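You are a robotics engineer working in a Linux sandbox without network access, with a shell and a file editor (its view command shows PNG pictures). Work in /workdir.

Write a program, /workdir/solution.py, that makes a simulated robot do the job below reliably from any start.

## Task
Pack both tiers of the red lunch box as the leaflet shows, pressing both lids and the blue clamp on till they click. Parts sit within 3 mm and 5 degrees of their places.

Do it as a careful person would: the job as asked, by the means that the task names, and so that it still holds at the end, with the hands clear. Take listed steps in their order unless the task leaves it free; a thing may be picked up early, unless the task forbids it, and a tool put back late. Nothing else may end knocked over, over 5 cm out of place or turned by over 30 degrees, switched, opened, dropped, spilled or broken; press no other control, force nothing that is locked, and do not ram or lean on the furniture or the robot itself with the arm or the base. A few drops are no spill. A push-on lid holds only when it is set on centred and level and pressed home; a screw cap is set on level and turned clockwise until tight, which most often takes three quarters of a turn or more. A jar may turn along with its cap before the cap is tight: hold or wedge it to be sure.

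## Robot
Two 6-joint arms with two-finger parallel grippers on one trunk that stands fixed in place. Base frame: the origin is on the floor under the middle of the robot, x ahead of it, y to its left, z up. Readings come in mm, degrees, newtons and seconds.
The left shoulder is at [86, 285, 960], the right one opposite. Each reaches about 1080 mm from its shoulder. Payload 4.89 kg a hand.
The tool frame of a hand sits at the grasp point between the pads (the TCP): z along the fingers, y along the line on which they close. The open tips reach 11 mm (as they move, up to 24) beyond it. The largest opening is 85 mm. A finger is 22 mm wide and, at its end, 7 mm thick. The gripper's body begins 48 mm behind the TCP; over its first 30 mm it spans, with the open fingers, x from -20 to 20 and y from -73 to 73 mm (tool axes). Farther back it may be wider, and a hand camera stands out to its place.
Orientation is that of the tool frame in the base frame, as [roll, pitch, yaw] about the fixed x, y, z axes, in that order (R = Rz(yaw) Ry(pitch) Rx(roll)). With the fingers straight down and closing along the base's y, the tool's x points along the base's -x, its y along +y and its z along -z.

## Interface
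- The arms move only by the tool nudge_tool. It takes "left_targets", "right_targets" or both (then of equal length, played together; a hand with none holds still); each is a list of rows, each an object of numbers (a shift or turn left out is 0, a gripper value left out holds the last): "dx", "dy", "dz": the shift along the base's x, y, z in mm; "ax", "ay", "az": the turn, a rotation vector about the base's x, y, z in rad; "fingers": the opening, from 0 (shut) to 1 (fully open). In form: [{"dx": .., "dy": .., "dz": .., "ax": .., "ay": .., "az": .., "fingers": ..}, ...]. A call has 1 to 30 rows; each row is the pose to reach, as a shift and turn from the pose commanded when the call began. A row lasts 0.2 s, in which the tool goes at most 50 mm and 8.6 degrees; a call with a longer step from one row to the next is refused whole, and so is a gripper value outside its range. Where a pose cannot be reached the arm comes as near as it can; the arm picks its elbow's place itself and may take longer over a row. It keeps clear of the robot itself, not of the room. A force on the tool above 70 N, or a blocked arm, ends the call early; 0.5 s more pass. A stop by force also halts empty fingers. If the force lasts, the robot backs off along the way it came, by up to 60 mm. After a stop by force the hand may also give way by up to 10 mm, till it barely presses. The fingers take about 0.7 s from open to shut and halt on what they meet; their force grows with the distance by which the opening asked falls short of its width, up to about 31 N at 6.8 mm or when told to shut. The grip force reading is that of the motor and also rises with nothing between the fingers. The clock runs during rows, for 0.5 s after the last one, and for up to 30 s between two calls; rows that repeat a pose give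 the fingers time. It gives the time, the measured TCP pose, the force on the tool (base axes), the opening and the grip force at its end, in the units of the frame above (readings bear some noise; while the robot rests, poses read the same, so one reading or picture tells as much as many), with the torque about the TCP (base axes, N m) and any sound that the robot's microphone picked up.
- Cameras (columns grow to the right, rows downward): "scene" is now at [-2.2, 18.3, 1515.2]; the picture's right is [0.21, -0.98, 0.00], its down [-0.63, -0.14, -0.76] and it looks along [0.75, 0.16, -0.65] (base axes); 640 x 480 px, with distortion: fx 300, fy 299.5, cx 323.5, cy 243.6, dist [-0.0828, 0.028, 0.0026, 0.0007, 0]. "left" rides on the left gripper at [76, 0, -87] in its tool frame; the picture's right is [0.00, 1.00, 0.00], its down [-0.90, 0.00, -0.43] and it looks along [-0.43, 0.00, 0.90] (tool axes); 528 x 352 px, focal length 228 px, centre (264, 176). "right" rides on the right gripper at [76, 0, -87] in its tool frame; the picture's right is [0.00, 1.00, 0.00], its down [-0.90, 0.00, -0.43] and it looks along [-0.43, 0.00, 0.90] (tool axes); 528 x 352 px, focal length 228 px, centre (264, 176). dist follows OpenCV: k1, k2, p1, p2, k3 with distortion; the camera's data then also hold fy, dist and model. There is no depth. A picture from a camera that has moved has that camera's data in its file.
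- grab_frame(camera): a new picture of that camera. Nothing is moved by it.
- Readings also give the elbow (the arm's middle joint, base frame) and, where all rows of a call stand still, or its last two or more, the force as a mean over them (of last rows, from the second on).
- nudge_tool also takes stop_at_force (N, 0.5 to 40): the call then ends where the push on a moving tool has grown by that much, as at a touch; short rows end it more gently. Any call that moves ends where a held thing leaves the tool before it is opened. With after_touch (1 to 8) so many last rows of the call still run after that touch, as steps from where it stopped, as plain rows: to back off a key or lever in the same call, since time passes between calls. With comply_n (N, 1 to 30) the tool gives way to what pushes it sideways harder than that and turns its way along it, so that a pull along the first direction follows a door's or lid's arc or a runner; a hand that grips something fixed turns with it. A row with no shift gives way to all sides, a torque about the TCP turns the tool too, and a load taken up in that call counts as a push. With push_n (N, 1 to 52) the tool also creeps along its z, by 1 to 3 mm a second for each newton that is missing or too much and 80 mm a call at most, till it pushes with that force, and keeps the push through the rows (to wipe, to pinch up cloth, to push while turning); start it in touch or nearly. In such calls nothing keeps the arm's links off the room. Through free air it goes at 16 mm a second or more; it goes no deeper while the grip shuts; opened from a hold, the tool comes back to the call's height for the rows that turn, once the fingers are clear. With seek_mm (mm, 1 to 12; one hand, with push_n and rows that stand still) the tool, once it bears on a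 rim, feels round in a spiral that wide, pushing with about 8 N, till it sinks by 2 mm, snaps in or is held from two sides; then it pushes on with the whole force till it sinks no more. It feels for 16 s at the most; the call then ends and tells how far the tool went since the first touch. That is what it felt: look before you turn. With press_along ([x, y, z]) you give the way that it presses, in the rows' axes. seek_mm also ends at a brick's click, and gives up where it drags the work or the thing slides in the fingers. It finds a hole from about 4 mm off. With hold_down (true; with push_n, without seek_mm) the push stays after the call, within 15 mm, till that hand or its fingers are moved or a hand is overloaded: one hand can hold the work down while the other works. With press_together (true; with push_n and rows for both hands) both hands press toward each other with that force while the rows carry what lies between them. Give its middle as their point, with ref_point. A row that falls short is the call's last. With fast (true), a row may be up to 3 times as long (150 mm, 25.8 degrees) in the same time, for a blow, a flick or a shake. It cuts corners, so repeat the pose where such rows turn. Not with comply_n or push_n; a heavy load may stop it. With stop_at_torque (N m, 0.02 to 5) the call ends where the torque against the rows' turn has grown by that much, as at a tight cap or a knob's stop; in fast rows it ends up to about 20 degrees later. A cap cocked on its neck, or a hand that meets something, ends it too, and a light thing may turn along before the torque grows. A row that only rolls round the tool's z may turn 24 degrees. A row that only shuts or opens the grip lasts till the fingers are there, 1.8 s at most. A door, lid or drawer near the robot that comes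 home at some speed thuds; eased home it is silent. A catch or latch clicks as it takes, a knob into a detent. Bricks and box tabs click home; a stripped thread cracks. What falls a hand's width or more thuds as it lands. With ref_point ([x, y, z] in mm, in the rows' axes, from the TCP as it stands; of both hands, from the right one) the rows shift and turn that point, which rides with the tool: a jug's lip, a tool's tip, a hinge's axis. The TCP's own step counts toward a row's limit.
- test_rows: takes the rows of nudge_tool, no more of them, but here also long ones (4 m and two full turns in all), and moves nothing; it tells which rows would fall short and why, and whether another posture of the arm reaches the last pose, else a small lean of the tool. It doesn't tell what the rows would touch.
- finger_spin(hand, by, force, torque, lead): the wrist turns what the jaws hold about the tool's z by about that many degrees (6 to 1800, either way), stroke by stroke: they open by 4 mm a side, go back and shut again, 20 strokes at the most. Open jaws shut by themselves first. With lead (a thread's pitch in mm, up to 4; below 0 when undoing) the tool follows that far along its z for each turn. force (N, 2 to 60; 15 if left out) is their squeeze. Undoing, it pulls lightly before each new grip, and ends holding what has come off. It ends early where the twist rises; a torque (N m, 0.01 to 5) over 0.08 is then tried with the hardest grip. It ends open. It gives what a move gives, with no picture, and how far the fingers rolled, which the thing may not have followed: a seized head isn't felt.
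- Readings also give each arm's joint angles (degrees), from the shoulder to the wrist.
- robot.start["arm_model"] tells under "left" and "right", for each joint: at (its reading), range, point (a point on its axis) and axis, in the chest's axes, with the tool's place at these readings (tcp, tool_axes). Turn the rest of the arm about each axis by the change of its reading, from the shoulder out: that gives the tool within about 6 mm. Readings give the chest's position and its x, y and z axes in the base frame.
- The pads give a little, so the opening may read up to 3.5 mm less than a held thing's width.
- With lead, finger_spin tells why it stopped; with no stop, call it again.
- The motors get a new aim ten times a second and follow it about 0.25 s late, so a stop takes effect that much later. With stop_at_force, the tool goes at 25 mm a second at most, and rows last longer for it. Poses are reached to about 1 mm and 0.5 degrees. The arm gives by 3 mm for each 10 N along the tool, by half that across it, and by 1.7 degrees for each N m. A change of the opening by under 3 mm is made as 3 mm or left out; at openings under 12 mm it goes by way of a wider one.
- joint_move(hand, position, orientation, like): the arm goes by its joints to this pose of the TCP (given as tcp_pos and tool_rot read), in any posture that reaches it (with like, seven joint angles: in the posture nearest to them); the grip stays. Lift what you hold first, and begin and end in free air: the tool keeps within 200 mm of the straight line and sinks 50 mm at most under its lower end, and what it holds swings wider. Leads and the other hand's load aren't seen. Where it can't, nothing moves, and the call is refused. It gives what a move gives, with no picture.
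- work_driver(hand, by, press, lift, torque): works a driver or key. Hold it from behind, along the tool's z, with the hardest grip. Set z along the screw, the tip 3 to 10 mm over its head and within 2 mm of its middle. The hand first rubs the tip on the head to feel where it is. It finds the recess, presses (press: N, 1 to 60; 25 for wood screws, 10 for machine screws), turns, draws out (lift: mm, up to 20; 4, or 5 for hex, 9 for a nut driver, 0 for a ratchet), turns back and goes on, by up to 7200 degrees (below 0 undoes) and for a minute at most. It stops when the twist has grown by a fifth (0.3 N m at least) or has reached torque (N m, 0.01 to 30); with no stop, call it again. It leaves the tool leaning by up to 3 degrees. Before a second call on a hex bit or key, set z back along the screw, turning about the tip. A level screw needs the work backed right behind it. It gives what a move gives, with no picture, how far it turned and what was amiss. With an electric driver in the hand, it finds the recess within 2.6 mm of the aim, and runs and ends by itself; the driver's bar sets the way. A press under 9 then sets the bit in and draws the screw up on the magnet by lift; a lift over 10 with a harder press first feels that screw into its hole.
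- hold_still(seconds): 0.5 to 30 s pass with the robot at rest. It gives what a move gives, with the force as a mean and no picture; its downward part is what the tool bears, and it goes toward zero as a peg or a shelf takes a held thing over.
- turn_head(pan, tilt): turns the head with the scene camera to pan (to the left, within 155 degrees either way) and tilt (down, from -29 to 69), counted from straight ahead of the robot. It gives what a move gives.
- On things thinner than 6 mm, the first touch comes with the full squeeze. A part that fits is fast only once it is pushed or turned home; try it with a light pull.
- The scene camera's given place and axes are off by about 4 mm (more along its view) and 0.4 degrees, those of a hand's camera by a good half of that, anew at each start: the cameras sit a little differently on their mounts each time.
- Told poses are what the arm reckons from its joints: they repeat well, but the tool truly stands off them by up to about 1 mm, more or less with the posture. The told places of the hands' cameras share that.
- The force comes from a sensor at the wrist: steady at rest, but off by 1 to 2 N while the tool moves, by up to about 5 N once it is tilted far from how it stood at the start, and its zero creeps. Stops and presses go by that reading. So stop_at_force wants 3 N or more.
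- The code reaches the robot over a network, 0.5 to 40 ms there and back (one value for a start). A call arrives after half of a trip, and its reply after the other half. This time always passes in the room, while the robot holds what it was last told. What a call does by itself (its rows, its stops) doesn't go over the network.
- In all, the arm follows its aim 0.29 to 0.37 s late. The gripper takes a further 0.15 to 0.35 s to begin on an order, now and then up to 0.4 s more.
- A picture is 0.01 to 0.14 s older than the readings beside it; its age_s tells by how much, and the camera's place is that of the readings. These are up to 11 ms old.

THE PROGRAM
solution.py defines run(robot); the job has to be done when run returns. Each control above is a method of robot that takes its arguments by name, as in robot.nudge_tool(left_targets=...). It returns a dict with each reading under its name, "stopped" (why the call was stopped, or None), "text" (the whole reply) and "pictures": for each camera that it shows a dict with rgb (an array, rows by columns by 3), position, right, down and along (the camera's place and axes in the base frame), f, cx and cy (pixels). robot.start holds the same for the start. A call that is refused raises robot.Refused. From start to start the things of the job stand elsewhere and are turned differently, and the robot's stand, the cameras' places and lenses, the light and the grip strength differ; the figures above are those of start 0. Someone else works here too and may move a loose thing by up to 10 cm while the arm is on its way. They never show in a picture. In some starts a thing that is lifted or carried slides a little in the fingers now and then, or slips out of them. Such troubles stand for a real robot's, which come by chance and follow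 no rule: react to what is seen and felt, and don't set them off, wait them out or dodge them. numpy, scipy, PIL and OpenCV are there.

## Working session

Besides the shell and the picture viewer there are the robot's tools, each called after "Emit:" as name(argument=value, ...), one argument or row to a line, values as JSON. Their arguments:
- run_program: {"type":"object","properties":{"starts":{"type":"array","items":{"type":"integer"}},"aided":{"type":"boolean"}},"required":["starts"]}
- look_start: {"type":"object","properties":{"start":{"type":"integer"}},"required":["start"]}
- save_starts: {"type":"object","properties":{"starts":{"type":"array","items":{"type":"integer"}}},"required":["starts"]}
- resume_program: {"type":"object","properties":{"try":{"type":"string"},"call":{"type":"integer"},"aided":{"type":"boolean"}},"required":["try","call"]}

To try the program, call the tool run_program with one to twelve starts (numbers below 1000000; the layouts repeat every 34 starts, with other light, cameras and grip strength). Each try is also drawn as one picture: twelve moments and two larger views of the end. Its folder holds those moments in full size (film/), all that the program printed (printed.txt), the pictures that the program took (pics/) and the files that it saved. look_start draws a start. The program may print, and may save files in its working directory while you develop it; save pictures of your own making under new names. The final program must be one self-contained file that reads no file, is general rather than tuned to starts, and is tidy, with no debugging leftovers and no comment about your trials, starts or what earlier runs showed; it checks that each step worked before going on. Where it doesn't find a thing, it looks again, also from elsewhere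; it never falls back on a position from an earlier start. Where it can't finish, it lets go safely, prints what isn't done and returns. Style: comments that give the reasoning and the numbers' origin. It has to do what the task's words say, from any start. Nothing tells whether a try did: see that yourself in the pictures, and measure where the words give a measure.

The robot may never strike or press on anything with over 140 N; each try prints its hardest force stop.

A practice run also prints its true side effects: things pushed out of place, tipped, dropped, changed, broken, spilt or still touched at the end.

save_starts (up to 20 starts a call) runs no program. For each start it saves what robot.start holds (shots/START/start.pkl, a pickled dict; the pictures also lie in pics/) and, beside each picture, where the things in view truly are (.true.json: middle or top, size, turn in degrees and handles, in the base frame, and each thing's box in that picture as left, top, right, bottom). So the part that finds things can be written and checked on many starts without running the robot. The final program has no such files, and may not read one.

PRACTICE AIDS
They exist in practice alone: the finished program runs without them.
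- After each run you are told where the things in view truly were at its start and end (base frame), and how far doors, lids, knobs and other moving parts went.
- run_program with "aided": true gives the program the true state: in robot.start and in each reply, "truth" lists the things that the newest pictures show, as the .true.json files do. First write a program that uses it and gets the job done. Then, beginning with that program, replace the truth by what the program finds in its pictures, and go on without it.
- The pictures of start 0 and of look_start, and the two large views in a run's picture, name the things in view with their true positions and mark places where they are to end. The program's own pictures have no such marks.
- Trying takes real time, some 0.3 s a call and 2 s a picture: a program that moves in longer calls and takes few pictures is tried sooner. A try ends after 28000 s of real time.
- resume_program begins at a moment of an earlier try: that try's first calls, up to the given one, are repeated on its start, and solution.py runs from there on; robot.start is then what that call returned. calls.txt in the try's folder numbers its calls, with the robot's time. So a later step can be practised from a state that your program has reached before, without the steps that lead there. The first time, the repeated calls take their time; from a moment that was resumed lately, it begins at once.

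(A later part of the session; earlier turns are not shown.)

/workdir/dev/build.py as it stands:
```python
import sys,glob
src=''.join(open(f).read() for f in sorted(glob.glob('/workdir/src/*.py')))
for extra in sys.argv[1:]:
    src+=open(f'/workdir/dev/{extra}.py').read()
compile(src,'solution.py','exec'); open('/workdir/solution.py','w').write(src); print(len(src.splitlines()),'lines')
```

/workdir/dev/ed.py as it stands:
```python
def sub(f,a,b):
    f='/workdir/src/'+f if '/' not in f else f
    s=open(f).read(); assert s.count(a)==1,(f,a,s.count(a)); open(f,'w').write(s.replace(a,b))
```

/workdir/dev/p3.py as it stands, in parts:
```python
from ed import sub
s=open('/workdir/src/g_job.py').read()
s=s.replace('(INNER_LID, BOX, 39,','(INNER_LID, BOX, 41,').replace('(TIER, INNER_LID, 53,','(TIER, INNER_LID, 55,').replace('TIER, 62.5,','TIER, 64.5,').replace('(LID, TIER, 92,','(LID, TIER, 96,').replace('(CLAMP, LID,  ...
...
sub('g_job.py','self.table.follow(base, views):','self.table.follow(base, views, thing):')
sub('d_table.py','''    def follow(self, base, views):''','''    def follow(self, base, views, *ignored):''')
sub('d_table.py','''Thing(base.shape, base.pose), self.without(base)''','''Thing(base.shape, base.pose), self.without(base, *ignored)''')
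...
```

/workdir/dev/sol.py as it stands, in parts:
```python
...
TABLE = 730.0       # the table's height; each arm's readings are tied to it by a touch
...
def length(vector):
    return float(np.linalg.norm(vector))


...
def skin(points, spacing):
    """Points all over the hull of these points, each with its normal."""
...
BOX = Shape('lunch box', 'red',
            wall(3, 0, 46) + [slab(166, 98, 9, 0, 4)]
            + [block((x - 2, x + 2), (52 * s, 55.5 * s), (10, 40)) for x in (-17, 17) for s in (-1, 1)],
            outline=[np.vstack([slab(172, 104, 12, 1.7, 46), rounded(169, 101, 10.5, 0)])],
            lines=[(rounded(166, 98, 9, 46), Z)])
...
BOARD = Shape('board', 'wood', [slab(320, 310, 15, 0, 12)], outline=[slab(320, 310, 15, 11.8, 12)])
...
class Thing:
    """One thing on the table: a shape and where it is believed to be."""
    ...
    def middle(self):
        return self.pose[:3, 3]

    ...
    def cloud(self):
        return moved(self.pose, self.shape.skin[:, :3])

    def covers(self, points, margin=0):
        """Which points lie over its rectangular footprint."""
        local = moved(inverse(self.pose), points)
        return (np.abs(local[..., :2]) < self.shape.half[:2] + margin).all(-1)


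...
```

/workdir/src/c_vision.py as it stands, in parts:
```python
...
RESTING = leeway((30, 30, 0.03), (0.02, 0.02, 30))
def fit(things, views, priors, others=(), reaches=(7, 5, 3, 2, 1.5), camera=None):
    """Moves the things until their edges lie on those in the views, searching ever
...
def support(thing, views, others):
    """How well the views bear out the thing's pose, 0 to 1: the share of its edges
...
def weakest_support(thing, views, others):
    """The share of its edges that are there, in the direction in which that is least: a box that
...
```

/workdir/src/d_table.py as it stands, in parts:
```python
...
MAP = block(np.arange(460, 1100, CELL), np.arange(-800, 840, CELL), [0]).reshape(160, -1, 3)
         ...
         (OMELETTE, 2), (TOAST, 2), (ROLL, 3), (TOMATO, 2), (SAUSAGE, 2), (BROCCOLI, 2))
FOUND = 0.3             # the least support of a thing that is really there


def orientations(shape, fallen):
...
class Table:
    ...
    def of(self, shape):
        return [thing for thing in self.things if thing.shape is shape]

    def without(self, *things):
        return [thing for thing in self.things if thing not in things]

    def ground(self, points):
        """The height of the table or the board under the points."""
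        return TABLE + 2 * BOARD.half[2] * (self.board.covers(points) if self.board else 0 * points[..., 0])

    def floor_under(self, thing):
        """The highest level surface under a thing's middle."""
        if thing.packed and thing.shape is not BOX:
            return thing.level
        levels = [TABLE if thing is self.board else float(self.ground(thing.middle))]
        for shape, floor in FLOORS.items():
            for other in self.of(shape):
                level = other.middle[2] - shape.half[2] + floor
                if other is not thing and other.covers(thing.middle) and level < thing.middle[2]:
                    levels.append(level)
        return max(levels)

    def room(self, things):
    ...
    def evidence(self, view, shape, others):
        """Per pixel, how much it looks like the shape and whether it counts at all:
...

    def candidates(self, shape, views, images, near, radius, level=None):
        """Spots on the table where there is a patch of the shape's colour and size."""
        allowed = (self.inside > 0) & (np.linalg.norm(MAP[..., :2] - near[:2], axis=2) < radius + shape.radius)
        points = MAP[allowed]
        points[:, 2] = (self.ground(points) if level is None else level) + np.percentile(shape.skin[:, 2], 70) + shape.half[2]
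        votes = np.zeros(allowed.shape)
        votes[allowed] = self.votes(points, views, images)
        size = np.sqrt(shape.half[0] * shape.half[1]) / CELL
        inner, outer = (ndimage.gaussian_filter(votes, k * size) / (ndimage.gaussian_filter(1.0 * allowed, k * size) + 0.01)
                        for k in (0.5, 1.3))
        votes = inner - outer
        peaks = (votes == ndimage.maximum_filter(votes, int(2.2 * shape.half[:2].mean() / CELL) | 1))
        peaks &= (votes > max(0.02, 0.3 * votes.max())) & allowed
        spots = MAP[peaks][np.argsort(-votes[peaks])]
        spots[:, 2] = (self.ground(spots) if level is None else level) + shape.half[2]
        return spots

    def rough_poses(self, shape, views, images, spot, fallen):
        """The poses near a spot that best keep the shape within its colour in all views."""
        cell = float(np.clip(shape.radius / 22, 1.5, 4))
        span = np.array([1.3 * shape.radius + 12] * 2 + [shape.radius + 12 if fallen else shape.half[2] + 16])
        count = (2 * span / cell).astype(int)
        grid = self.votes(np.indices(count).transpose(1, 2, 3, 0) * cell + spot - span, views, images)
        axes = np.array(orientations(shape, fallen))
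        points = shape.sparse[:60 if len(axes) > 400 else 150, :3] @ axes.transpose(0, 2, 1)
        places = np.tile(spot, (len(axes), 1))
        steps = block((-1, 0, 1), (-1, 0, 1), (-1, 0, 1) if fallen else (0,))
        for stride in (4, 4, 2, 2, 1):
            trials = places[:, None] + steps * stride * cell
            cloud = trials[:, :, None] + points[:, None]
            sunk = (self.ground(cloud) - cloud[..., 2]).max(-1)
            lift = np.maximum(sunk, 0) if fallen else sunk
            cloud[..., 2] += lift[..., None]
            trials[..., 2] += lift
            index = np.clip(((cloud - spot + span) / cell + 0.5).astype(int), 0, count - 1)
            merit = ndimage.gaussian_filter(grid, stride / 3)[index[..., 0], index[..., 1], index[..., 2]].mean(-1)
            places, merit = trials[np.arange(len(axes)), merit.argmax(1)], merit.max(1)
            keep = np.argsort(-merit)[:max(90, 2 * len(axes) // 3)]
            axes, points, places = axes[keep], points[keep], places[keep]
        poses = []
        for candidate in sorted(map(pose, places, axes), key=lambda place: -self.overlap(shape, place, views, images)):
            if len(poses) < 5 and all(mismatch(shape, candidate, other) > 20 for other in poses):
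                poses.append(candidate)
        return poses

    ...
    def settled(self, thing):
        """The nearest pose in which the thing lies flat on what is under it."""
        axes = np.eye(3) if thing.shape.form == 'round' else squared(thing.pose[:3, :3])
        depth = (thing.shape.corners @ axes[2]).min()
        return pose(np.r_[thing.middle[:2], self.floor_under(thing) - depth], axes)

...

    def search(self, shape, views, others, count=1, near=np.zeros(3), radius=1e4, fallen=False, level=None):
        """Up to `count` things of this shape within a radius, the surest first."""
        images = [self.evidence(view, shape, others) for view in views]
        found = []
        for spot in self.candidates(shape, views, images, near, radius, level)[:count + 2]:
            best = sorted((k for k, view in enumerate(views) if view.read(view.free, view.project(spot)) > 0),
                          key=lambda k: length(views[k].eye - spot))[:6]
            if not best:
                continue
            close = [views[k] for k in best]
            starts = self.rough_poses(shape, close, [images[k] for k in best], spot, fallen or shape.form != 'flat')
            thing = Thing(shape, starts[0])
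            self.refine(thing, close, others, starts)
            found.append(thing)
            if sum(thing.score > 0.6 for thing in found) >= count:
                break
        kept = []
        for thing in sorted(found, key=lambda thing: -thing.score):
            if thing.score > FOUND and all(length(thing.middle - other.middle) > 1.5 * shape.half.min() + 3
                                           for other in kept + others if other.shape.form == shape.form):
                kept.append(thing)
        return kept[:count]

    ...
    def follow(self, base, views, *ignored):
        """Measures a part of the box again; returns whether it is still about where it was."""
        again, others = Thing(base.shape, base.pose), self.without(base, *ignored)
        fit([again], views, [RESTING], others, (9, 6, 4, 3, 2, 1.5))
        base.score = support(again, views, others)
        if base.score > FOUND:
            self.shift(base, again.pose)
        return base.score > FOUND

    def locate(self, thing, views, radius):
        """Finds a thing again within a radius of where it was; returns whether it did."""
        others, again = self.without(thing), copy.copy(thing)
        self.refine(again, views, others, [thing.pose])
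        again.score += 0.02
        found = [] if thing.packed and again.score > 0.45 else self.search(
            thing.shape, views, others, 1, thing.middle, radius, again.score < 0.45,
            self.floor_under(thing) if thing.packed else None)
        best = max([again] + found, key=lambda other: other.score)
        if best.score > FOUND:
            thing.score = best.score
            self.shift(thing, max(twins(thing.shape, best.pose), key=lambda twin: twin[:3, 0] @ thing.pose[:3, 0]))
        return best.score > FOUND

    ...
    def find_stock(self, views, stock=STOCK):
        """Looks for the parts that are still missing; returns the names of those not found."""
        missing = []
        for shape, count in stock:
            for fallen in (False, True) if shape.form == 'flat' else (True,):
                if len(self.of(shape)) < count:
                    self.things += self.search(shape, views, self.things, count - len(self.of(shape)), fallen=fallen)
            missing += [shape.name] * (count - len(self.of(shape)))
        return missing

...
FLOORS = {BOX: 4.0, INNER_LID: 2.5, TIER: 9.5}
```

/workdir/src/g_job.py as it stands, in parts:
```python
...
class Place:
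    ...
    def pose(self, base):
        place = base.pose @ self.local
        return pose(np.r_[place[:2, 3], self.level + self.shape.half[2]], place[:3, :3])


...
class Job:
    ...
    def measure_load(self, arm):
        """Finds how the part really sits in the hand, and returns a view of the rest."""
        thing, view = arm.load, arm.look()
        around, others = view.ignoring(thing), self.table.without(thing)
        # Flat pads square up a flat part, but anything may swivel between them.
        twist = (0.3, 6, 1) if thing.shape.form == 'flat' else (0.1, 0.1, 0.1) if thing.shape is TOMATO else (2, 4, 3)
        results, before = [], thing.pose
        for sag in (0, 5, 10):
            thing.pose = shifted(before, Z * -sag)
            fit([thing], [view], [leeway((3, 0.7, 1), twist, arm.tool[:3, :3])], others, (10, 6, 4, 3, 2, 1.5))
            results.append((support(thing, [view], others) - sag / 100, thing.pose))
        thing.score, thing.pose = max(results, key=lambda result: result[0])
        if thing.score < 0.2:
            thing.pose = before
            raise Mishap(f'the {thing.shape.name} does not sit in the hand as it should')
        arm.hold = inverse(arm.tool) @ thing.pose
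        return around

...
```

```bash
cd /workdir/dev; cat > fx.py <<'EOF'
from ed import sub
f='d_table.py'
sub(f,'''    def floor_under(self, thing):
        """The highest level surface under a thing's middle."""
        if thing.packed and thing.shape is not BOX:
            return thing.level
        levels = [TABLE if thing is self.board else float(self.ground(thing.middle))]
        for shape, floor in FLOORS.items():
            for other in self.of(shape):
                level = other.middle[2] - shape.half[2] + floor
                if other is not thing and other.covers(thing.middle) and level < thing.middle[2]:
                    levels.append(level)
        return max(levels)
''','''    def floor(self, thing, points):
        """The height at which the thing would rest at these points.  Food and the
        divider may also have fallen into one of the box's parts."""
        if thing.packed or thing.shape is BOARD:
            return thing.level + 0 * points[..., 0]
        level = self.ground(points)
        for other in self.things if thing.shape.radius < 60 else ():
            if other.shape in FLOORS:
                height = other.middle[2] - other.shape.half[2] + FLOORS[other.shape]
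                level = np.maximum(level, height * other.covers(points))
        return level
''')
sub(f,'''    def candidates(self, shape, views, images, near, radius, level=None):
        """Spots on the table where there is a patch of the shape's colour and size."""
        allowed = (self.inside > 0) & (np.linalg.norm(MAP[..., :2] - near[:2], axis=2) < radius + shape.radius)
        points = MAP[allowed]
        points[:, 2] = (self.ground(points) if level is None else level) + np.percentile(shape.skin[:, 2], 70) + shape.half[2]
''','''    def candidates(self, thing, views, images, radius):
        """Spots around the thing where there is a patch of its colour and size."""
        shape = thing.shape
        apart = np.linalg.norm(MAP[..., :2] - thing.middle[:2], axis=2)
        allowed = (self.inside > 0) & (apart < radius + shape.radius)
        points = MAP[allowed]
        points[:, 2] = self.floor(thing, points) + np.percentile(shape.skin[:, 2], 70) + shape.half[2]
''')
sub(f,"spots[:, 2] = (self.ground(spots) if level is None else level) + shape.half[2]","spots[:, 2] = self.floor(thing, spots) + shape.half[2]")
sub(f,'''            sunk = (self.ground(cloud) - cloud[..., 2]).max(-1)
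            lift = np.maximum(sunk, 0) if fallen else sunk
''','''            floor = self.ground(cloud) if fallen else spot[2] - shape.half[2]
            sunk = (floor - cloud[..., 2]).max(-1)
            lift = np.maximum(sunk, 0) if fallen else sunk
''')
sub(f,"self.floor_under(thing) - depth]","self.floor(thing, thing.middle) - depth]")
sub(f,'''    def search(self, shape, views, others, count=1, near=np.zeros(3), radius=1e4, fallen=False, level=None):
        """Up to `count` things of this shape within a radius, the surest first."""
        images = [self.evidence(view, shape, others) for view in views]
        found = []
        for spot in self.candidates(shape, views, images, near, radius, level)[:count + 2]:
''','''    def search(self, like, views, others, count=1, radius=1e4, fallen=False):
        """Up to `count` things like this one within a radius of it, the surest first."""
        shape, found = like.shape, []
        images = [self.evidence(view, shape, others) for view in views]
        for spot in self.candidates(like, views, images, radius)[:count + 2]:
''')
sub(f,"            thing = Thing(shape, starts[0])\n","            thing = copy.copy(like)\n")
sub(f,'''        again, others = Thing(base.shape, base.pose), self.without(base, *ignored)
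        fit([again], views, [RESTING], others, (9, 6, 4, 3, 2, 1.5))
        base.score = support(again, views, others)
        if base.score > FOUND:
            self.shift(base, again.pose)
        return base.score > FOUND
''','''        others, results = self.without(base, *ignored), []
        for shift in (0 * X, 10 * X, -10 * X, 10 * Y, -10 * Y, 35 * X, -35 * X):
            again = Thing(base.shape, base.pose @ pose(shift))
            fit([again], views, [RESTING], others, (9, 6, 4, 3, 2, 1.5))
            score = weakest_support(again, views, others)
            results.append((score - 0.08 * (length(again.middle - base.middle) > 3), again.pose))
            if score > 0.62:
                break
        base.score, place = max(results, key=lambda result: result[0])
        if base.score > OUTLINED:
            self.shift(base, place)
        return base.score > OUTLINED
''')
sub(f,'''        found = [] if thing.packed and again.score > 0.45 else self.search(
            thing.shape, views, others, 1, thing.middle, radius, again.score < 0.45,
            self.floor_under(thing) if thing.packed else None)
''','''        sure = again.score > 0.45
        found = [] if thing.packed and sure else self.search(thing, views, others, 1, radius, not sure)
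''')
sub(f,"self.things += self.search(shape, views, self.things, count - len(self.of(shape)), fallen=fallen)",
"""self.things += self.search(Thing(shape, pose()), views, self.things,
                                               count - len(self.of(shape)), fallen=fallen)""")
sub(f,'''FOUND = 0.3             # the least support of a thing that is really there
''','''FOUND = 0.3             # the least support of a thing that is really there
OUTLINED = 0.42         # the same for the weakest support of a big part
''')
f='g_job.py'
sub(f,'''            results.append((support(thing, [view], others) - sag / 100, thing.pose))
        thing.score, thing.pose = max(results, key=lambda result: result[0])
        if thing.score < 0.2:
''','''            results.append((judge(thing, [view], others) - sag / 70, thing.pose))
        thing.score, thing.pose = max(results, key=lambda result: result[0])
        if thing.score < least:
''')
sub(f,'''        results, before = [], thing.pose
''','''        judge, least = (weakest_support, 0.35) if thing.shape.form == 'flat' else (support, 0.2)
        results, before = [], thing.pose
''')
EOF
python fx.py; grep -n "floor_under\|\.search(" ../src/*.py hooks.py t1*.py | head; python build.py hooks; cat all.sh t11.py | head -40
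```

```text
../src/d_table.py:298:        found = [] if thing.packed and sure else self.search(thing, views, others, 1, radius, not sure)
../src/d_table.py:363:                    self.things += self.search(Thing(shape, pose()), views, self.things,
2249 lines
export OMP_NUM_THREADS=1 OPENBLAS_NUM_THREADS=1
python -c "import data"
python $1 34 35 36 37 38 39 > ../tmp/o1.txt 2>&1 & sleep 1; python $1 40 41 42 43 44 45 > ../tmp/o2.txt 2>&1; wait; cat ../tmp/o1.txt ../tmp/o2.txt
# offline planner test
from t7 import *
np.set_printoptions(suppress=True,linewidth=200)
t0=time.time()
for sh,_ in STOCK: print(sh.name,len(grips_for(sh)),end='; ')
print(time.time()-t0)
for s in map(int,sys.argv[1:]):
    cams,vs,T,W=load(s); r,arms=fake(s,W); J=Job(r); J.table=W; J.arms=arms; W.face_box(vs)
    print('START',s,W.of(BOX)[0].middle.round(),round(heading(W.of(BOX)[0].pose[:3,0])))
    box=W.of(BOX)[0]; t0=time.time(); g,iw=nearer_box(W,arms,J.places)
    if not np.allclose(g,box.pose):
        print(' box ->',g[:3,3].round(),round(heading(g[:3,0])),[t.shape.name for t in iw],round(time.time()-t0,1))
        for t in iw:
            m=J.aside(t,arms,[Thing(BOX,g)]); print('   ',m and (m.cost,m.goal[:3,3])); t.pose=m.goal
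        m=best_move(arms,box,[(g,0)],W.space(box,box.pose),W.space(box,g)); print('   ',m and (m.cost,m.arm.side)); box.pose=g
    for p in J.places:
        th=p.thing=J.choose(p); line=f'  {p.shape.name:14s} {th.middle.round()} t{th.tilt:.0f}:'
        for k in range(4):
            t0=time.time(); m,tg=J.plan(th,p)
            if not m: line+=' NONE'; break
            a,b=m.start@m.grip.tool,m.goal@m.grip.tool; h,t=W.space(th,th.pose),W.space(th,m.goal)
            line+=f' | {m.arm.side[0]} {"PLACE" if tg else m.goal[:2,3].round()} c{m.cost:.1f} g{m.grip.cost:.1f} w{m.grip.width:.0f} lean {angle(a[:3,2],-Z):.0f}>{angle(b[:3,2],-Z):.0f} gap {h.shaft(m.arm,a,m.grip.width+3):.1f}>{t.shaft(m.arm,b,m.grip.width+3):.1f} o+{h.widest(m.arm,a,m.grip.width)-m.grip.width:.0f}>{t.widest(m.arm,b,m.grip.width)-m.grip.width:.0f} {time.time()-t0:.1f}s'
            th.pose=m.goal
            if tg: break
        th.pose=p.pose(J.base_of(p)); th.packed=True
        if not m or k or m.cost>9: print(line)
```

Emit:
run_program(
  starts=[39,36,41],
  aided=true,
)

```text
start 39: the program ran to its end; ended at 1859 s after 950 calls; force stops 0; side effects: none; picture: runs/022_start39/film.png
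truly, at the start (base frame, mm): lunch box middle [839.0, 143.0, 753.0], turned 179.0 degrees; box divider middle [620.0, 205.0, 747.0], turned -174.0 degrees; side dish tier middle [783.0, 353.0, 753.0], turned 129.0 degrees; rice roll middle [683.0, 197.0, 745.0], turned -114.0 degrees; rice roll middle [962.0, -221.0, 746.0], turned 24.0 degrees; rice roll middle [720.0, -200.0, 757.0], turned -92.0 degrees; sesame toast finger middle [633.0, 49.0, 745.0], turned -26.0 degrees; sesame toast finger middle [725.0, -322.0, 740.0], turned -67.0 degrees; salad cup middle [882.0, 29.0, 751.0], turned 170.0 degrees; stew cup middle [806.0, -333.0, 743.0], turned 1.0 degrees; omelette slice middle [818.0, -82.0, 754.0], turned 20.0 degrees; omelette slice middle [656.0, -281.0, 754.0], turned 144.0 degrees; small sausage middle [618.0, -203.0, 751.0], turned -147.0 degrees; small sausage middle [842.0, -264.0, 751.0], turned 0.0 degrees; cherry tomato middle [582.0, -288.0, 741.0], turned 37.0 degrees; cherry tomato middle [628.0, -74.0, 753.0], turned 16.0 degrees
truly, at the end (base frame, mm): lunch box middle [840.0, 143.0, 753.0], turned 179.0 degrees; side dish tier middle [840.0, 142.0, 808.0], turned 179.0 degrees; salad cup middle [900.0, 141.0, 807.0], turned 80.0 degrees; stew cup middle [783.0, 144.0, 807.0], turned -94.0 degrees; omelette slice middle [838.0, 108.0, 805.0], turned -1.0 degrees; omelette slice middle [843.0, 272.0, 742.0], turned -150.0 degrees; small sausage middle [618.0, -203.0, 751.0], turned -147.0 degrees; small sausage middle [842.0, -264.0, 751.0], turned 0.0 degrees; cherry tomato middle [582.0, -288.0, 741.0], turned 37.0 degrees; cherry tomato middle [628.0, -74.0, 753.0], turned 16.0 degrees; broccoli floret middle [733.0, 36.0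, 742.0], turned 21.0 degrees; broccoli floret middle [873.0, -196.0, 754.0], turned 134.0 degrees; sealing lid middle [840.0, 143.0, 781.0], turned 179.0 degrees; lunch box lid middle [999.0, 553.0, 741.0], turned -78.0 degrees; lid clamp middle [943.0, 318.0, 787.0], turned -20.0 degrees
[940]   let go at bottom 0.1 F [ 1.2  0.1 -1.3] opening 35.8>56.3

start 36: the program ran to its end; ended at 1310 s after 656 calls; force stops 0; side effects: none; picture: runs/022_start36/film.png
truly, at the start (base frame, mm): lunch box middle [774.0, 193.0, 753.0], turned -95.0 degrees; box divider middle [678.0, 362.0, 747.0], turned 21.0 degrees; side dish tier middle [803.0, 396.0, 753.0], turned 106.0 degrees; rice roll middle [921.0, 187.0, 745.0], turned -88.0 degrees; rice roll middle [799.0, 28.0, 757.0], turned 56.0 degrees; rice roll middle [702.0, -288.0, 745.0], turned -31.0 degrees; sesame toast finger middle [778.0, -300.0, 740.0], turned 108.0 degrees; sesame toast finger middle [630.0, -125.0, 752.0], turned 51.0 degrees; salad cup middle [656.0, 166.0, 743.0], turned -108.0 degrees; stew cup middle [929.0, -152.0, 751.0], turned 129.0 degrees; omelette slice middle [597.0, 97.0, 742.0], turned -9.0 degrees; omelette slice middle [964.0, 268.0, 742.0], turned 86.0 degrees; small sausage middle [905.0, 25.0, 751.0], turned -68.0 degrees; small sausage middle [596.0, -253.0, 739.0], turned 89.0 degrees; cherry tomato middle [595.0, -182.0, 741.0], turned -66.0 degrees; cherry tomato middle [871.0, -225.0, 753.0], turned 82.0 degrees
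truly, at the end (base frame, mm): lunch box middle [775.0, 193.0, 753.0], turned -95.0 degrees; side dish tier middle [775.0, 193.0, 808.0], turned -95.0 degrees; salad cup middle [780.0, 250.0, 807.0], turned 160.0 degrees; stew cup middle [769.0, 135.0, 807.0], turned -156.0 degrees; omelette slice middle [597.0, 97.0, 742.0], turned -9.0 degrees; omelette slice middle [810.0, 190.0, 805.0], turned 85.0 degrees; small sausage middle [905.0, 25.0, 751.0], turned -68.0 degrees; small sausage middle [596.0, -253.0, 739.0], turned 89.0 degrees; cherry tomato middle [595.0, -182.0, 741.0], turned -66.0 degrees; cherry tomato middle [871.0, -225.0, 753.0], turned 82.0 degrees; broccoli floret middle [679.0, -201.0, 754.0], turned -48.0 degrees; broccoli floret middle [811.0, -228.0, 754.0], turned 23.0 degrees; sealing lid middle [775.0, 193.0, 781.0], turned -95.0 degrees; lunch box lid middle [1019.0, 621.0, 741.0], turned -16.0 degrees; lid clamp middle [1002.0, 393.0, 787.0], turned 29.0 degrees; cypress board middle [765.0, -77.0, 736.0], turned -91.0 degrees
 [6.0e+17 1.6e+18 1.5e+17]].

start 41: the program ran to its end; ended at 1598 s after 797 calls; force stops 0; side effects: none; picture: runs/022_start41/film.png
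truly, at the start (base frame, mm): lunch box middle [759.0, 107.0, 753.0], turned 105.0 degrees; box divider middle [943.0, 169.0, 747.0], turned 153.0 degrees; side dish tier middle [810.0, 296.0, 753.0], turned -3.0 degrees; rice roll middle [679.0, -109.0, 757.0], turned 95.0 degrees; rice roll middle [595.0, -309.0, 745.0], turned -179.0 degrees; rice roll middle [751.0, -90.0, 757.0], turned -109.0 degrees; sesame toast finger middle [782.0, -214.0, 752.0], turned -55.0 degrees; sesame toast finger middle [762.0, -387.0, 740.0], turned -49.0 degrees; salad cup middle [915.0, -200.0, 755.0], turned 3.0 degrees; stew cup middle [660.0, -343.0, 755.0], turned -16.0 degrees; omelette slice middle [854.0, -242.0, 754.0], turned 109.0 degrees; omelette slice middle [800.0, -6.0, 740.0], turned 12.0 degrees; small sausage middle [831.0, -310.0, 751.0], turned -164.0 degrees; small sausage middle [935.0, -289.0, 746.0], turned -155.0 degrees; cherry tomato middle [593.0, -47.0, 741.0], turned 35.0 degrees; cherry tomato middle [877.0, -382.0, 742.0], turned 109.0 degrees
truly, at the end (base frame, mm): lunch box middle [759.0, 105.0, 753.0], turned 105.0 degrees; box divider middle [752.0, 129.0, 751.0], turned 105.0 degrees; side dish tier middle [810.0, 296.0, 753.0], turned -3.0 degrees; rice roll middle [767.0, 76.0, 749.0], turned 105.0 degrees; rice roll middle [758.0, 113.0, 749.0], turned -75.0 degrees; rice roll middle [776.0, 40.0, 749.0], turned 105.0 degrees; sesame toast finger middle [749.0, 146.0, 744.0], turned 105.0 degrees; sesame toast finger middle [762.0, -387.0, 740.0], turned -49.0 degrees; salad cup middle [915.0, -200.0, 755.0], turned 3.0 degrees; stew cup middle [660.0, -343.0, 755.0], turned -16.0 degrees; omelette slice middle [854.0, -242.0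, 754.0], turned 109.0 degrees; omelette slice middle [800.0, -6.0, 740.0], turned 12.0 degrees; small sausage middle [831.0, -310.0, 751.0], turned -164.0 degrees; small sausage middle [935.0, -289.0, 746.0], turned -154.0 degrees; cherry tomato middle [593.0, -47.0, 741.0], turned 35.0 degrees; cherry tomato middle [877.0, -382.0, 742.0], turned 109.0 degrees
 [-4.7e+11  1.5e+12  1.2e+11]].
```

```bash
cd /workdir/runs; cat 022_start41/log.txt | grep -v "follow\|let go" | cut -c1-170 | tail -n +8 | head -110
```

```text
[101]   locate divider r15 True at [751.7 131.2 751.1] s0.68 moved 0.4 err [0.7 0.2 0.1] yaw -0.5 tilt 0/0 
[101]   check divider ok [-0.3  0.3  0. ] turn 0.7 TRUE [ 0.2  1.3 -0. ] tilt 0
[107]   locate rice roll r15 True at [751.1 -90.2 757.4] s0.73 moved 0.6 err [ 0.1 -0.2  0.4] yaw -0.6 tilt 0/0 [2.3 1.4 1.3 0.9]
[107] MOVE rice roll left -> place c1.7 g0.8 w52 lean 0>0 tilt 0>0
[117]   close w52.0 True 48.0/1.4 48.0/1.5
[121]   in hand s0.60 shift [-4.1  0.   6.7] turn [ 0.8 -1.6  0.1] opening 48.0 err [ 1.3 -2.9 -5.3] yaw 0.3 tilt 2/0
[132]   locate rice roll r15 True at [775.1  47.7 749.4] s0.51 moved 3.7 err [ 0.1 -0.3  0.4] yaw -0.9 tilt 0/0 [2.2 1.3 1.3 0.9]
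[132]   check rice roll OFF [ 4.1 -0.5  0. ] turn 0.1 TRUE [ 4.8 -0.4 -0. ] tilt 0
[132] MOVE rice roll left -> place c2.1 g0.8 w52 lean 0>0 tilt 0>0
[142]   close w52.0 True 49.2/1.6 49.2/1.4
[145]   in hand s0.58 shift [-1.5  0.1  5.9] turn [ 0.7 -1.   0.3] opening 49.2 err [ 0.7 -1.6 -3.6] yaw 0.1 tilt 1/1
[156]   locate rice roll r15 True at [774.9  45.  749.4] s0.51 moved 1.1 err [-0.1 -0.   0.4] yaw -0.0 tilt 0/0 [2.2 1.3 1.3 0.7]
[156]   check rice roll ok [1.4 0.4 0. ] turn 0.1 TRUE [ 1.9  0.3 -0. ] tilt 0
[162]   locate rice roll r15 True at [ 679.  -109.3  757.4] s0.78 moved 0.6 err [ 0.  -0.3  0.4] yaw -0.2 tilt 0/0 [2.3 0.9 1.3 0.8]
[162] MOVE rice roll left -> place c0.8 g0.0 w52 lean 0>0 tilt 0>0
[169]    ! None stopped in row 6 (left hand): the held thing left the tool; the commanded pose is now the measured one
[174]   close w52.0 True 49.6/0.6 49.6/0.8
[177]   in hand s0.67 shift [-2.  -0.   3.1] turn [ 0.  -0.3 -0.2] opening 49.6 err [ 0.3 -2.  -2.7] yaw 0.2 tilt 0/0
[189]   locate rice roll r15 True at [767.9  72.7 749.4] s0.59 moved 4.5 err [-0.1  0.7  0.4] yaw -0.4 tilt 0/3 [2.3 1.3 1.3 1.3]
[189]   check rice roll OFF [-4.5  0.1  0. ] turn 0.4 TRUE [-5.4  0.1 -0. ] tilt 3
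[189] MOVE rice roll left -> place c2.3 g0.0 w52 lean 0>0 tilt 0>0
[200]   close w52.0 True 48.8/0.7 48.8/0.9
[203]   in hand s0.60 shift [-2.   0.1  4.4] turn [ 1.  -0.3 -0. ] opening 48.8 err [ 1.  -2.6 -2.8] yaw -0.3 tilt 1/3
[215]   locate rice roll r15 True at [766.1  79.3 749.4] s0.55 moved 2.5 err [0.1 0.3 0.4] yaw 0.1 tilt 0/0 [2.1 2.1 1.3 1. ]
[215]   check rice roll OFF [2.3 0.2 0. ] turn 0.1 TRUE [ 1.9  0.2 -0. ] tilt 0
[215] MOVE rice roll left -> place c1.6 g0.0 w52 lean 0>0 tilt 0>0
[226]   close w52.0 True 49.2/0.9 49.2/0.8
[229]   in hand s0.61 shift [-3.1  0.   5.7] turn [-0.4 -0.7  0.5] opening 49.2 err [ 1.4 -2.6 -4.3] yaw -0.2 tilt 1/1
[241]   locate rice roll r15 True at [765.8  79.9 749.4] s0.60 moved 3.4 err [-0.2 -0.1  0.4] yaw -0.3 tilt 0/0 [2.3 1.6 1.3 1.4]
[241]   check rice roll OFF [3.  0.3 0. ] turn 0.6 TRUE [ 2.9 -0.  -0. ] tilt 0
[241] MOVE rice roll left -> place c1.7 g0.0 w52 lean 0>0 tilt 0>0
[252]   close w52.0 True 49.2/1.0 49.2/0.8
[255]   in hand s0.60 shift [-1.8  0.   4.5] turn [ 1.   0.  -0.2] opening 49.6 err [ 0.5 -2.2 -3.4] yaw -0.5 tilt 1/0
[267]   locate rice roll r15 True at [768.2  72.1 749.4] s0.50 moved 4.4 err [0.2 0.1 0.4] yaw -0.2 tilt 0/8 [2.1 1.3 1.3 1.2]
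[267]   check rice roll OFF [-4.8 -0.1  0. ] turn 0.2 TRUE [-4.4 -0.2 -0. ] tilt 8
[267] MOVE rice roll left -> place c2.4 g0.8 w52 lean 0>0 tilt 0>0
[278]   close w52.0 True 47.6/1.4 47.6/1.5
[280]    ! None stopped in row 2 (left hand): the held thing left the tool; the commanded pose is now the measured one
[280] >> Trying again: the left arm was stopped in row 2 (left hand): the held thing left the tool; the commanded pose is now the measured one.
[296]   locate rice roll r15 True at [641.9  48.  745.4] s0.79 moved 1.9 err [-0.1  0.   0.4] yaw -0.3 tilt 0/0 [2.3 1.1 1.3 1. ]
[296] MOVE rice roll left -> place c0.8 g0.0 w52 lean 0>0 tilt 0>0
[307]   close w52.0 True 48.0/1.3 48.0/1.3
[309]    ! None stopped in row 3 (left hand): the held thing left the tool; the commanded pose is now the measured one
[309] >> Trying again: the left arm was stopped in row 3 (left hand): the held thing left the tool; the commanded pose is now the measured one.
[325]   locate rice roll r15 True at [638.9  48.  745.4] s0.77 moved 0.7 err [-0.1  0.   0.4] yaw -0.1 tilt 0/0 [2.2 0.9 1.3 0.7]
[325] MOVE rice roll left -> place c0.8 g0.0 w52 lean 0>0 tilt 0>0
[336]   close w52.0 True 48.8/0.8 48.8/1.1
[339]   in hand s0.61 shift [-1.7  0.   3.9] turn [ 1.5 -0.6 -0.2] opening 49.2 err [ 0.4 -1.8 -2.8] yaw 0.4 tilt 1/0
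[351]   locate rice roll r15 True at [768.3  71.7 749.4] s0.48 moved 4.6 err [ 0.3 -0.3  0.4] yaw -0.7 tilt 0/7 [2.1 1.3 1.3 1.2]
[351]   check rice roll OFF [-4.8 -0.1  0. ] turn 0.8 TRUE [-4.4 -0.2 -0. ] tilt 7
[351] MOVE rice roll left -> place c2.5 g0.8 w52 lean 0>0 tilt 0>0
[362]   close w52.0 True 49.2/1.0 49.2/1.1
[365]   in hand s0.64 shift [-1.4 -0.   3.5] turn [-0.  -2.1  0.1] opening 49.2 err [ 1.  -2.3 -2.3] yaw -0.4 tilt 2/7
[377]   locate rice roll r15 True at [766.7  77.4 749.4] s0.53 moved 1.3 err [-0.3  0.4  0.4] yaw 0.2 tilt 0/0 [2.3 2.7 1.3 1.1]
[377]   check rice roll ok [1.1 0.2 0. ] turn 0.2 TRUE [ 0.7 -0.5 -0. ] tilt 0
[388]   locate rice roll r15 True at [ 594.8 -308.8  745.4] s0.79 moved 0.8 err [-0.2  0.2  0.4] yaw 0.2 tilt 0/0 [2.8 1.3 1.3 0.7]
[388] MOVE rice roll right -> place c1.2 g0.0 w52 lean 0>0 tilt 0>0
[399]   close w52.0 True 48.0/1.9 48.0/1.7
[402]   in hand s0.49 shift [-3.3  0.1  8.5] turn [-0.  -0.6  0.1] opening 48.0 err [-1.3  4.4 -6.4] yaw -0.1 tilt 1/0
[413]   locate rice roll r15 True at [758.4 108.3 749.4] s0.69 moved 3.1 err [-0.6  1.3  0.4] yaw 0.2 tilt 0/0 [2.8 1.3 1.3 3.8]
[413]   check rice roll OFF [-2.5 -0.2  0. ] turn 0.2 TRUE [-3.5 -0.5 -0. ] tilt 0
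[413] MOVE rice roll left -> place c1.9 g0.0 w52 lean 0>0 tilt 0>0
[421]    ! None stopped in row 6 (left hand): the held thing left the tool; the commanded pose is now the measured one
[426]   close w52.0 True 49.2/0.2 49.2/0.8
[429]   in hand s0.62 shift [-1.3  0.2  4.5] turn [ 0.1  0.3 -0.1] opening 49.2 err [ 1.  -1.6 -3.8] yaw 0.0 tilt 0/1
[442]   locate rice roll r15 True at [758.2 112.5 749.4] s0.72 moved 2.0 err [ 0.2 -0.5  0.4] yaw -0.6 tilt 0/0 [2.3 1.3 1.3 2.8]
[442]   check rice roll ok [ 1.9 -0.8  0. ] turn 0.6 TRUE [ 2.6 -1.1 -0. ] tilt 0
[450]   locate toast finger r15 True at [ 782.1 -214.1  751.7] s0.60 moved 0.6 err [ 0.1 -0.1 -0.3] yaw 0.3 tilt 0/0 [3.4 0.8 1.3 0.8]
[450] MOVE toast finger right -> place c2.6 g1.4 w52 lean 0>0 tilt 0>0
[461]   close w52.0 True 51.2/1.2 51.2/1.4
[464]   in hand s0.95 shift [-0.9  0.1  0. ] turn [-0.1 -0.8 -0.1] opening 51.2 err [-1.1  1.6 -1.3] yaw 0.0 tilt 1/0
[476]   locate toast finger r15 True at [749.8 141.9 743.7] s0.78 moved 3.2 err [ 0.8 -0.1 -0.3] yaw -0.4 tilt 1/0 [2.9 1.3 1.3 1.2]
[476]   check toast finger OFF [-3.5 -0.1  0. ] turn 0.0 TRUE [-3.4  0.1 -0. ] tilt 0
[476] MOVE toast finger left -> place c3.5 g1.4 w52 lean 1>0 tilt 1>0
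[487]   close w52.0 True 51.6/0.6 51.6/0.8
[490]   in hand s0.91 shift [-0.   0.1 -0.5] turn [-0.8 -0.4 -0.3] opening 51.6 err [ 0.6  0.6 -0.1] yaw 0.2 tilt 1/1
[493] >> Trying again: the toast finger met something on its way down.
[509]   locate toast finger r15 True at [644.5 275.1 739.7] s0.69 moved 0.8 err [ 0.5  0.1 -0.3] yaw 0.3 tilt 0/0 [3.3 0.9 1.3 0.8]
[509] MOVE toast finger left -> place c2.2 g1.4 w52 lean 0>1 tilt 0>1
[520]   close w52.0 True 51.6/0.3 51.6/0.8
[523]   in hand s0.87 shift [-0.2  0.1  0.3] turn [1.3 0.6 0.5] opening 51.6 err [-0.6  1.2 -1.6] yaw -0.3 tilt 1/1
[526] >> Trying again: the toast finger met something on its way down.
[542]   locate toast finger r15 True at [643.7 275.1 739.7] s0.68 moved 0.9 err [-0.3  0.1 -0.3] yaw 0.7 tilt 0/0 [3.2 0.8 1.3 0.8]
[542] MOVE toast finger left -> place c2.2 g1.4 w52 lean 0>1 tilt 0>1
[553]   close w52.0 True 51.2/1.7 51.2/1.4
[556]   in hand s0.90 shift [-0.5  0.3  0.1] turn [1.5 0.7 0.6] opening 51.2 err [-0.7  1.3 -1.9] yaw -0.6 tilt 2/2
[559] >> Trying again: the toast finger met something on its way down.
[575]   locate toast finger r15 True at [644.1 274.5 739.7] s0.68 moved 1.6 err [ 0.1 -0.5 -0.3] yaw 0.2 tilt 0/0 [3.2 0.8 1.3 0.8]
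[575] MOVE toast finger left -> place c2.2 g1.4 w52 lean 0>2 tilt 0>2
[586]   close w52.0 True 51.6/0.8 51.6/0.9
[589]   in hand s0.85 shift [-0.3  0.2  0.5] turn [1.5 0.8 0.7] opening 51.6 err [-0.6  1.3 -1. ] yaw -0.8 tilt 3/3
[592] >> Trying again: the toast finger met something on its way down.
[608]   locate toast finger r15 True at [644.  274.4 739.7] s0.73 moved 1.8 err [ 0.  -0.6 -0.3] yaw 0.6 tilt 0/0 [3.2 0.8 1.3 0.8]
[608] MOVE toast finger left -> place c2.2 g0.0 w52 lean 0>4 tilt 0>4
[619]   close w52.0 True 51.6/0.7 51.6/0.7
[621] >> Trying again: a move was refused (row 7 steps farther than a row can; nothing moved).
[637]   locate toast finger r15 True at [643.8 275.1 739.7] s0.70 moved 1.4 err [-0.2  0.1 -0.3] yaw -0.1 tilt 0/0 [3.3 0.8 1.3 0.7]
[637] MOVE toast finger left -> place c2.2 g0.0 w52 lean 0>4 tilt 0>4
[648]   close w52.0 True 51.2/1.3 51.2/1.7
[650] >> Trying again: a move was refused (row 7 steps farther than a row can; nothing moved).
[666]   locate toast finger r15 True at [644.2 274.5 739.7] s0.71 moved 1.7 err [ 0.2 -0.5 -0.3] yaw -0.3 tilt 0/0 [3.4 0.9 1.3 0.7]
[666] MOVE toast finger left -> place c2.2 g0.0 w52 lean 0>4 tilt 0>4
[677]   close w52.0 True 51.6/0.7 51.6/0.9
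[679] >> Trying again: a move was refused (row 7 steps farther than a row can; nothing moved).
[695]   locate toast finger r15 True at [644.2 274.9 739.7] s0.65 moved 0.9 err [ 0.2 -0.1 -0.3] yaw 0.4 tilt 0/0 [3.3 0.7 1.3 0.7]
[695] MOVE toast finger left -> place c2.2 g0.0 w52 lean 0>4 tilt 0>4
[706]   close w52.0 True 51.6/0.7 51.6/0.9
[708] >> Trying again: a move was refused (row 7 steps farther than a row can; nothing moved).
[724]   locate toast finger r15 True at [643.7 274.9 739.7] s0.69 moved 1.1 err [-0.3 -0.1 -0.3] yaw 0.5 tilt 0/0 [3.2 0.9 1.3 0.7]
[724] MOVE toast finger left -> place c2.2 g0.0 w52 lean 0>4 tilt 0>4
```

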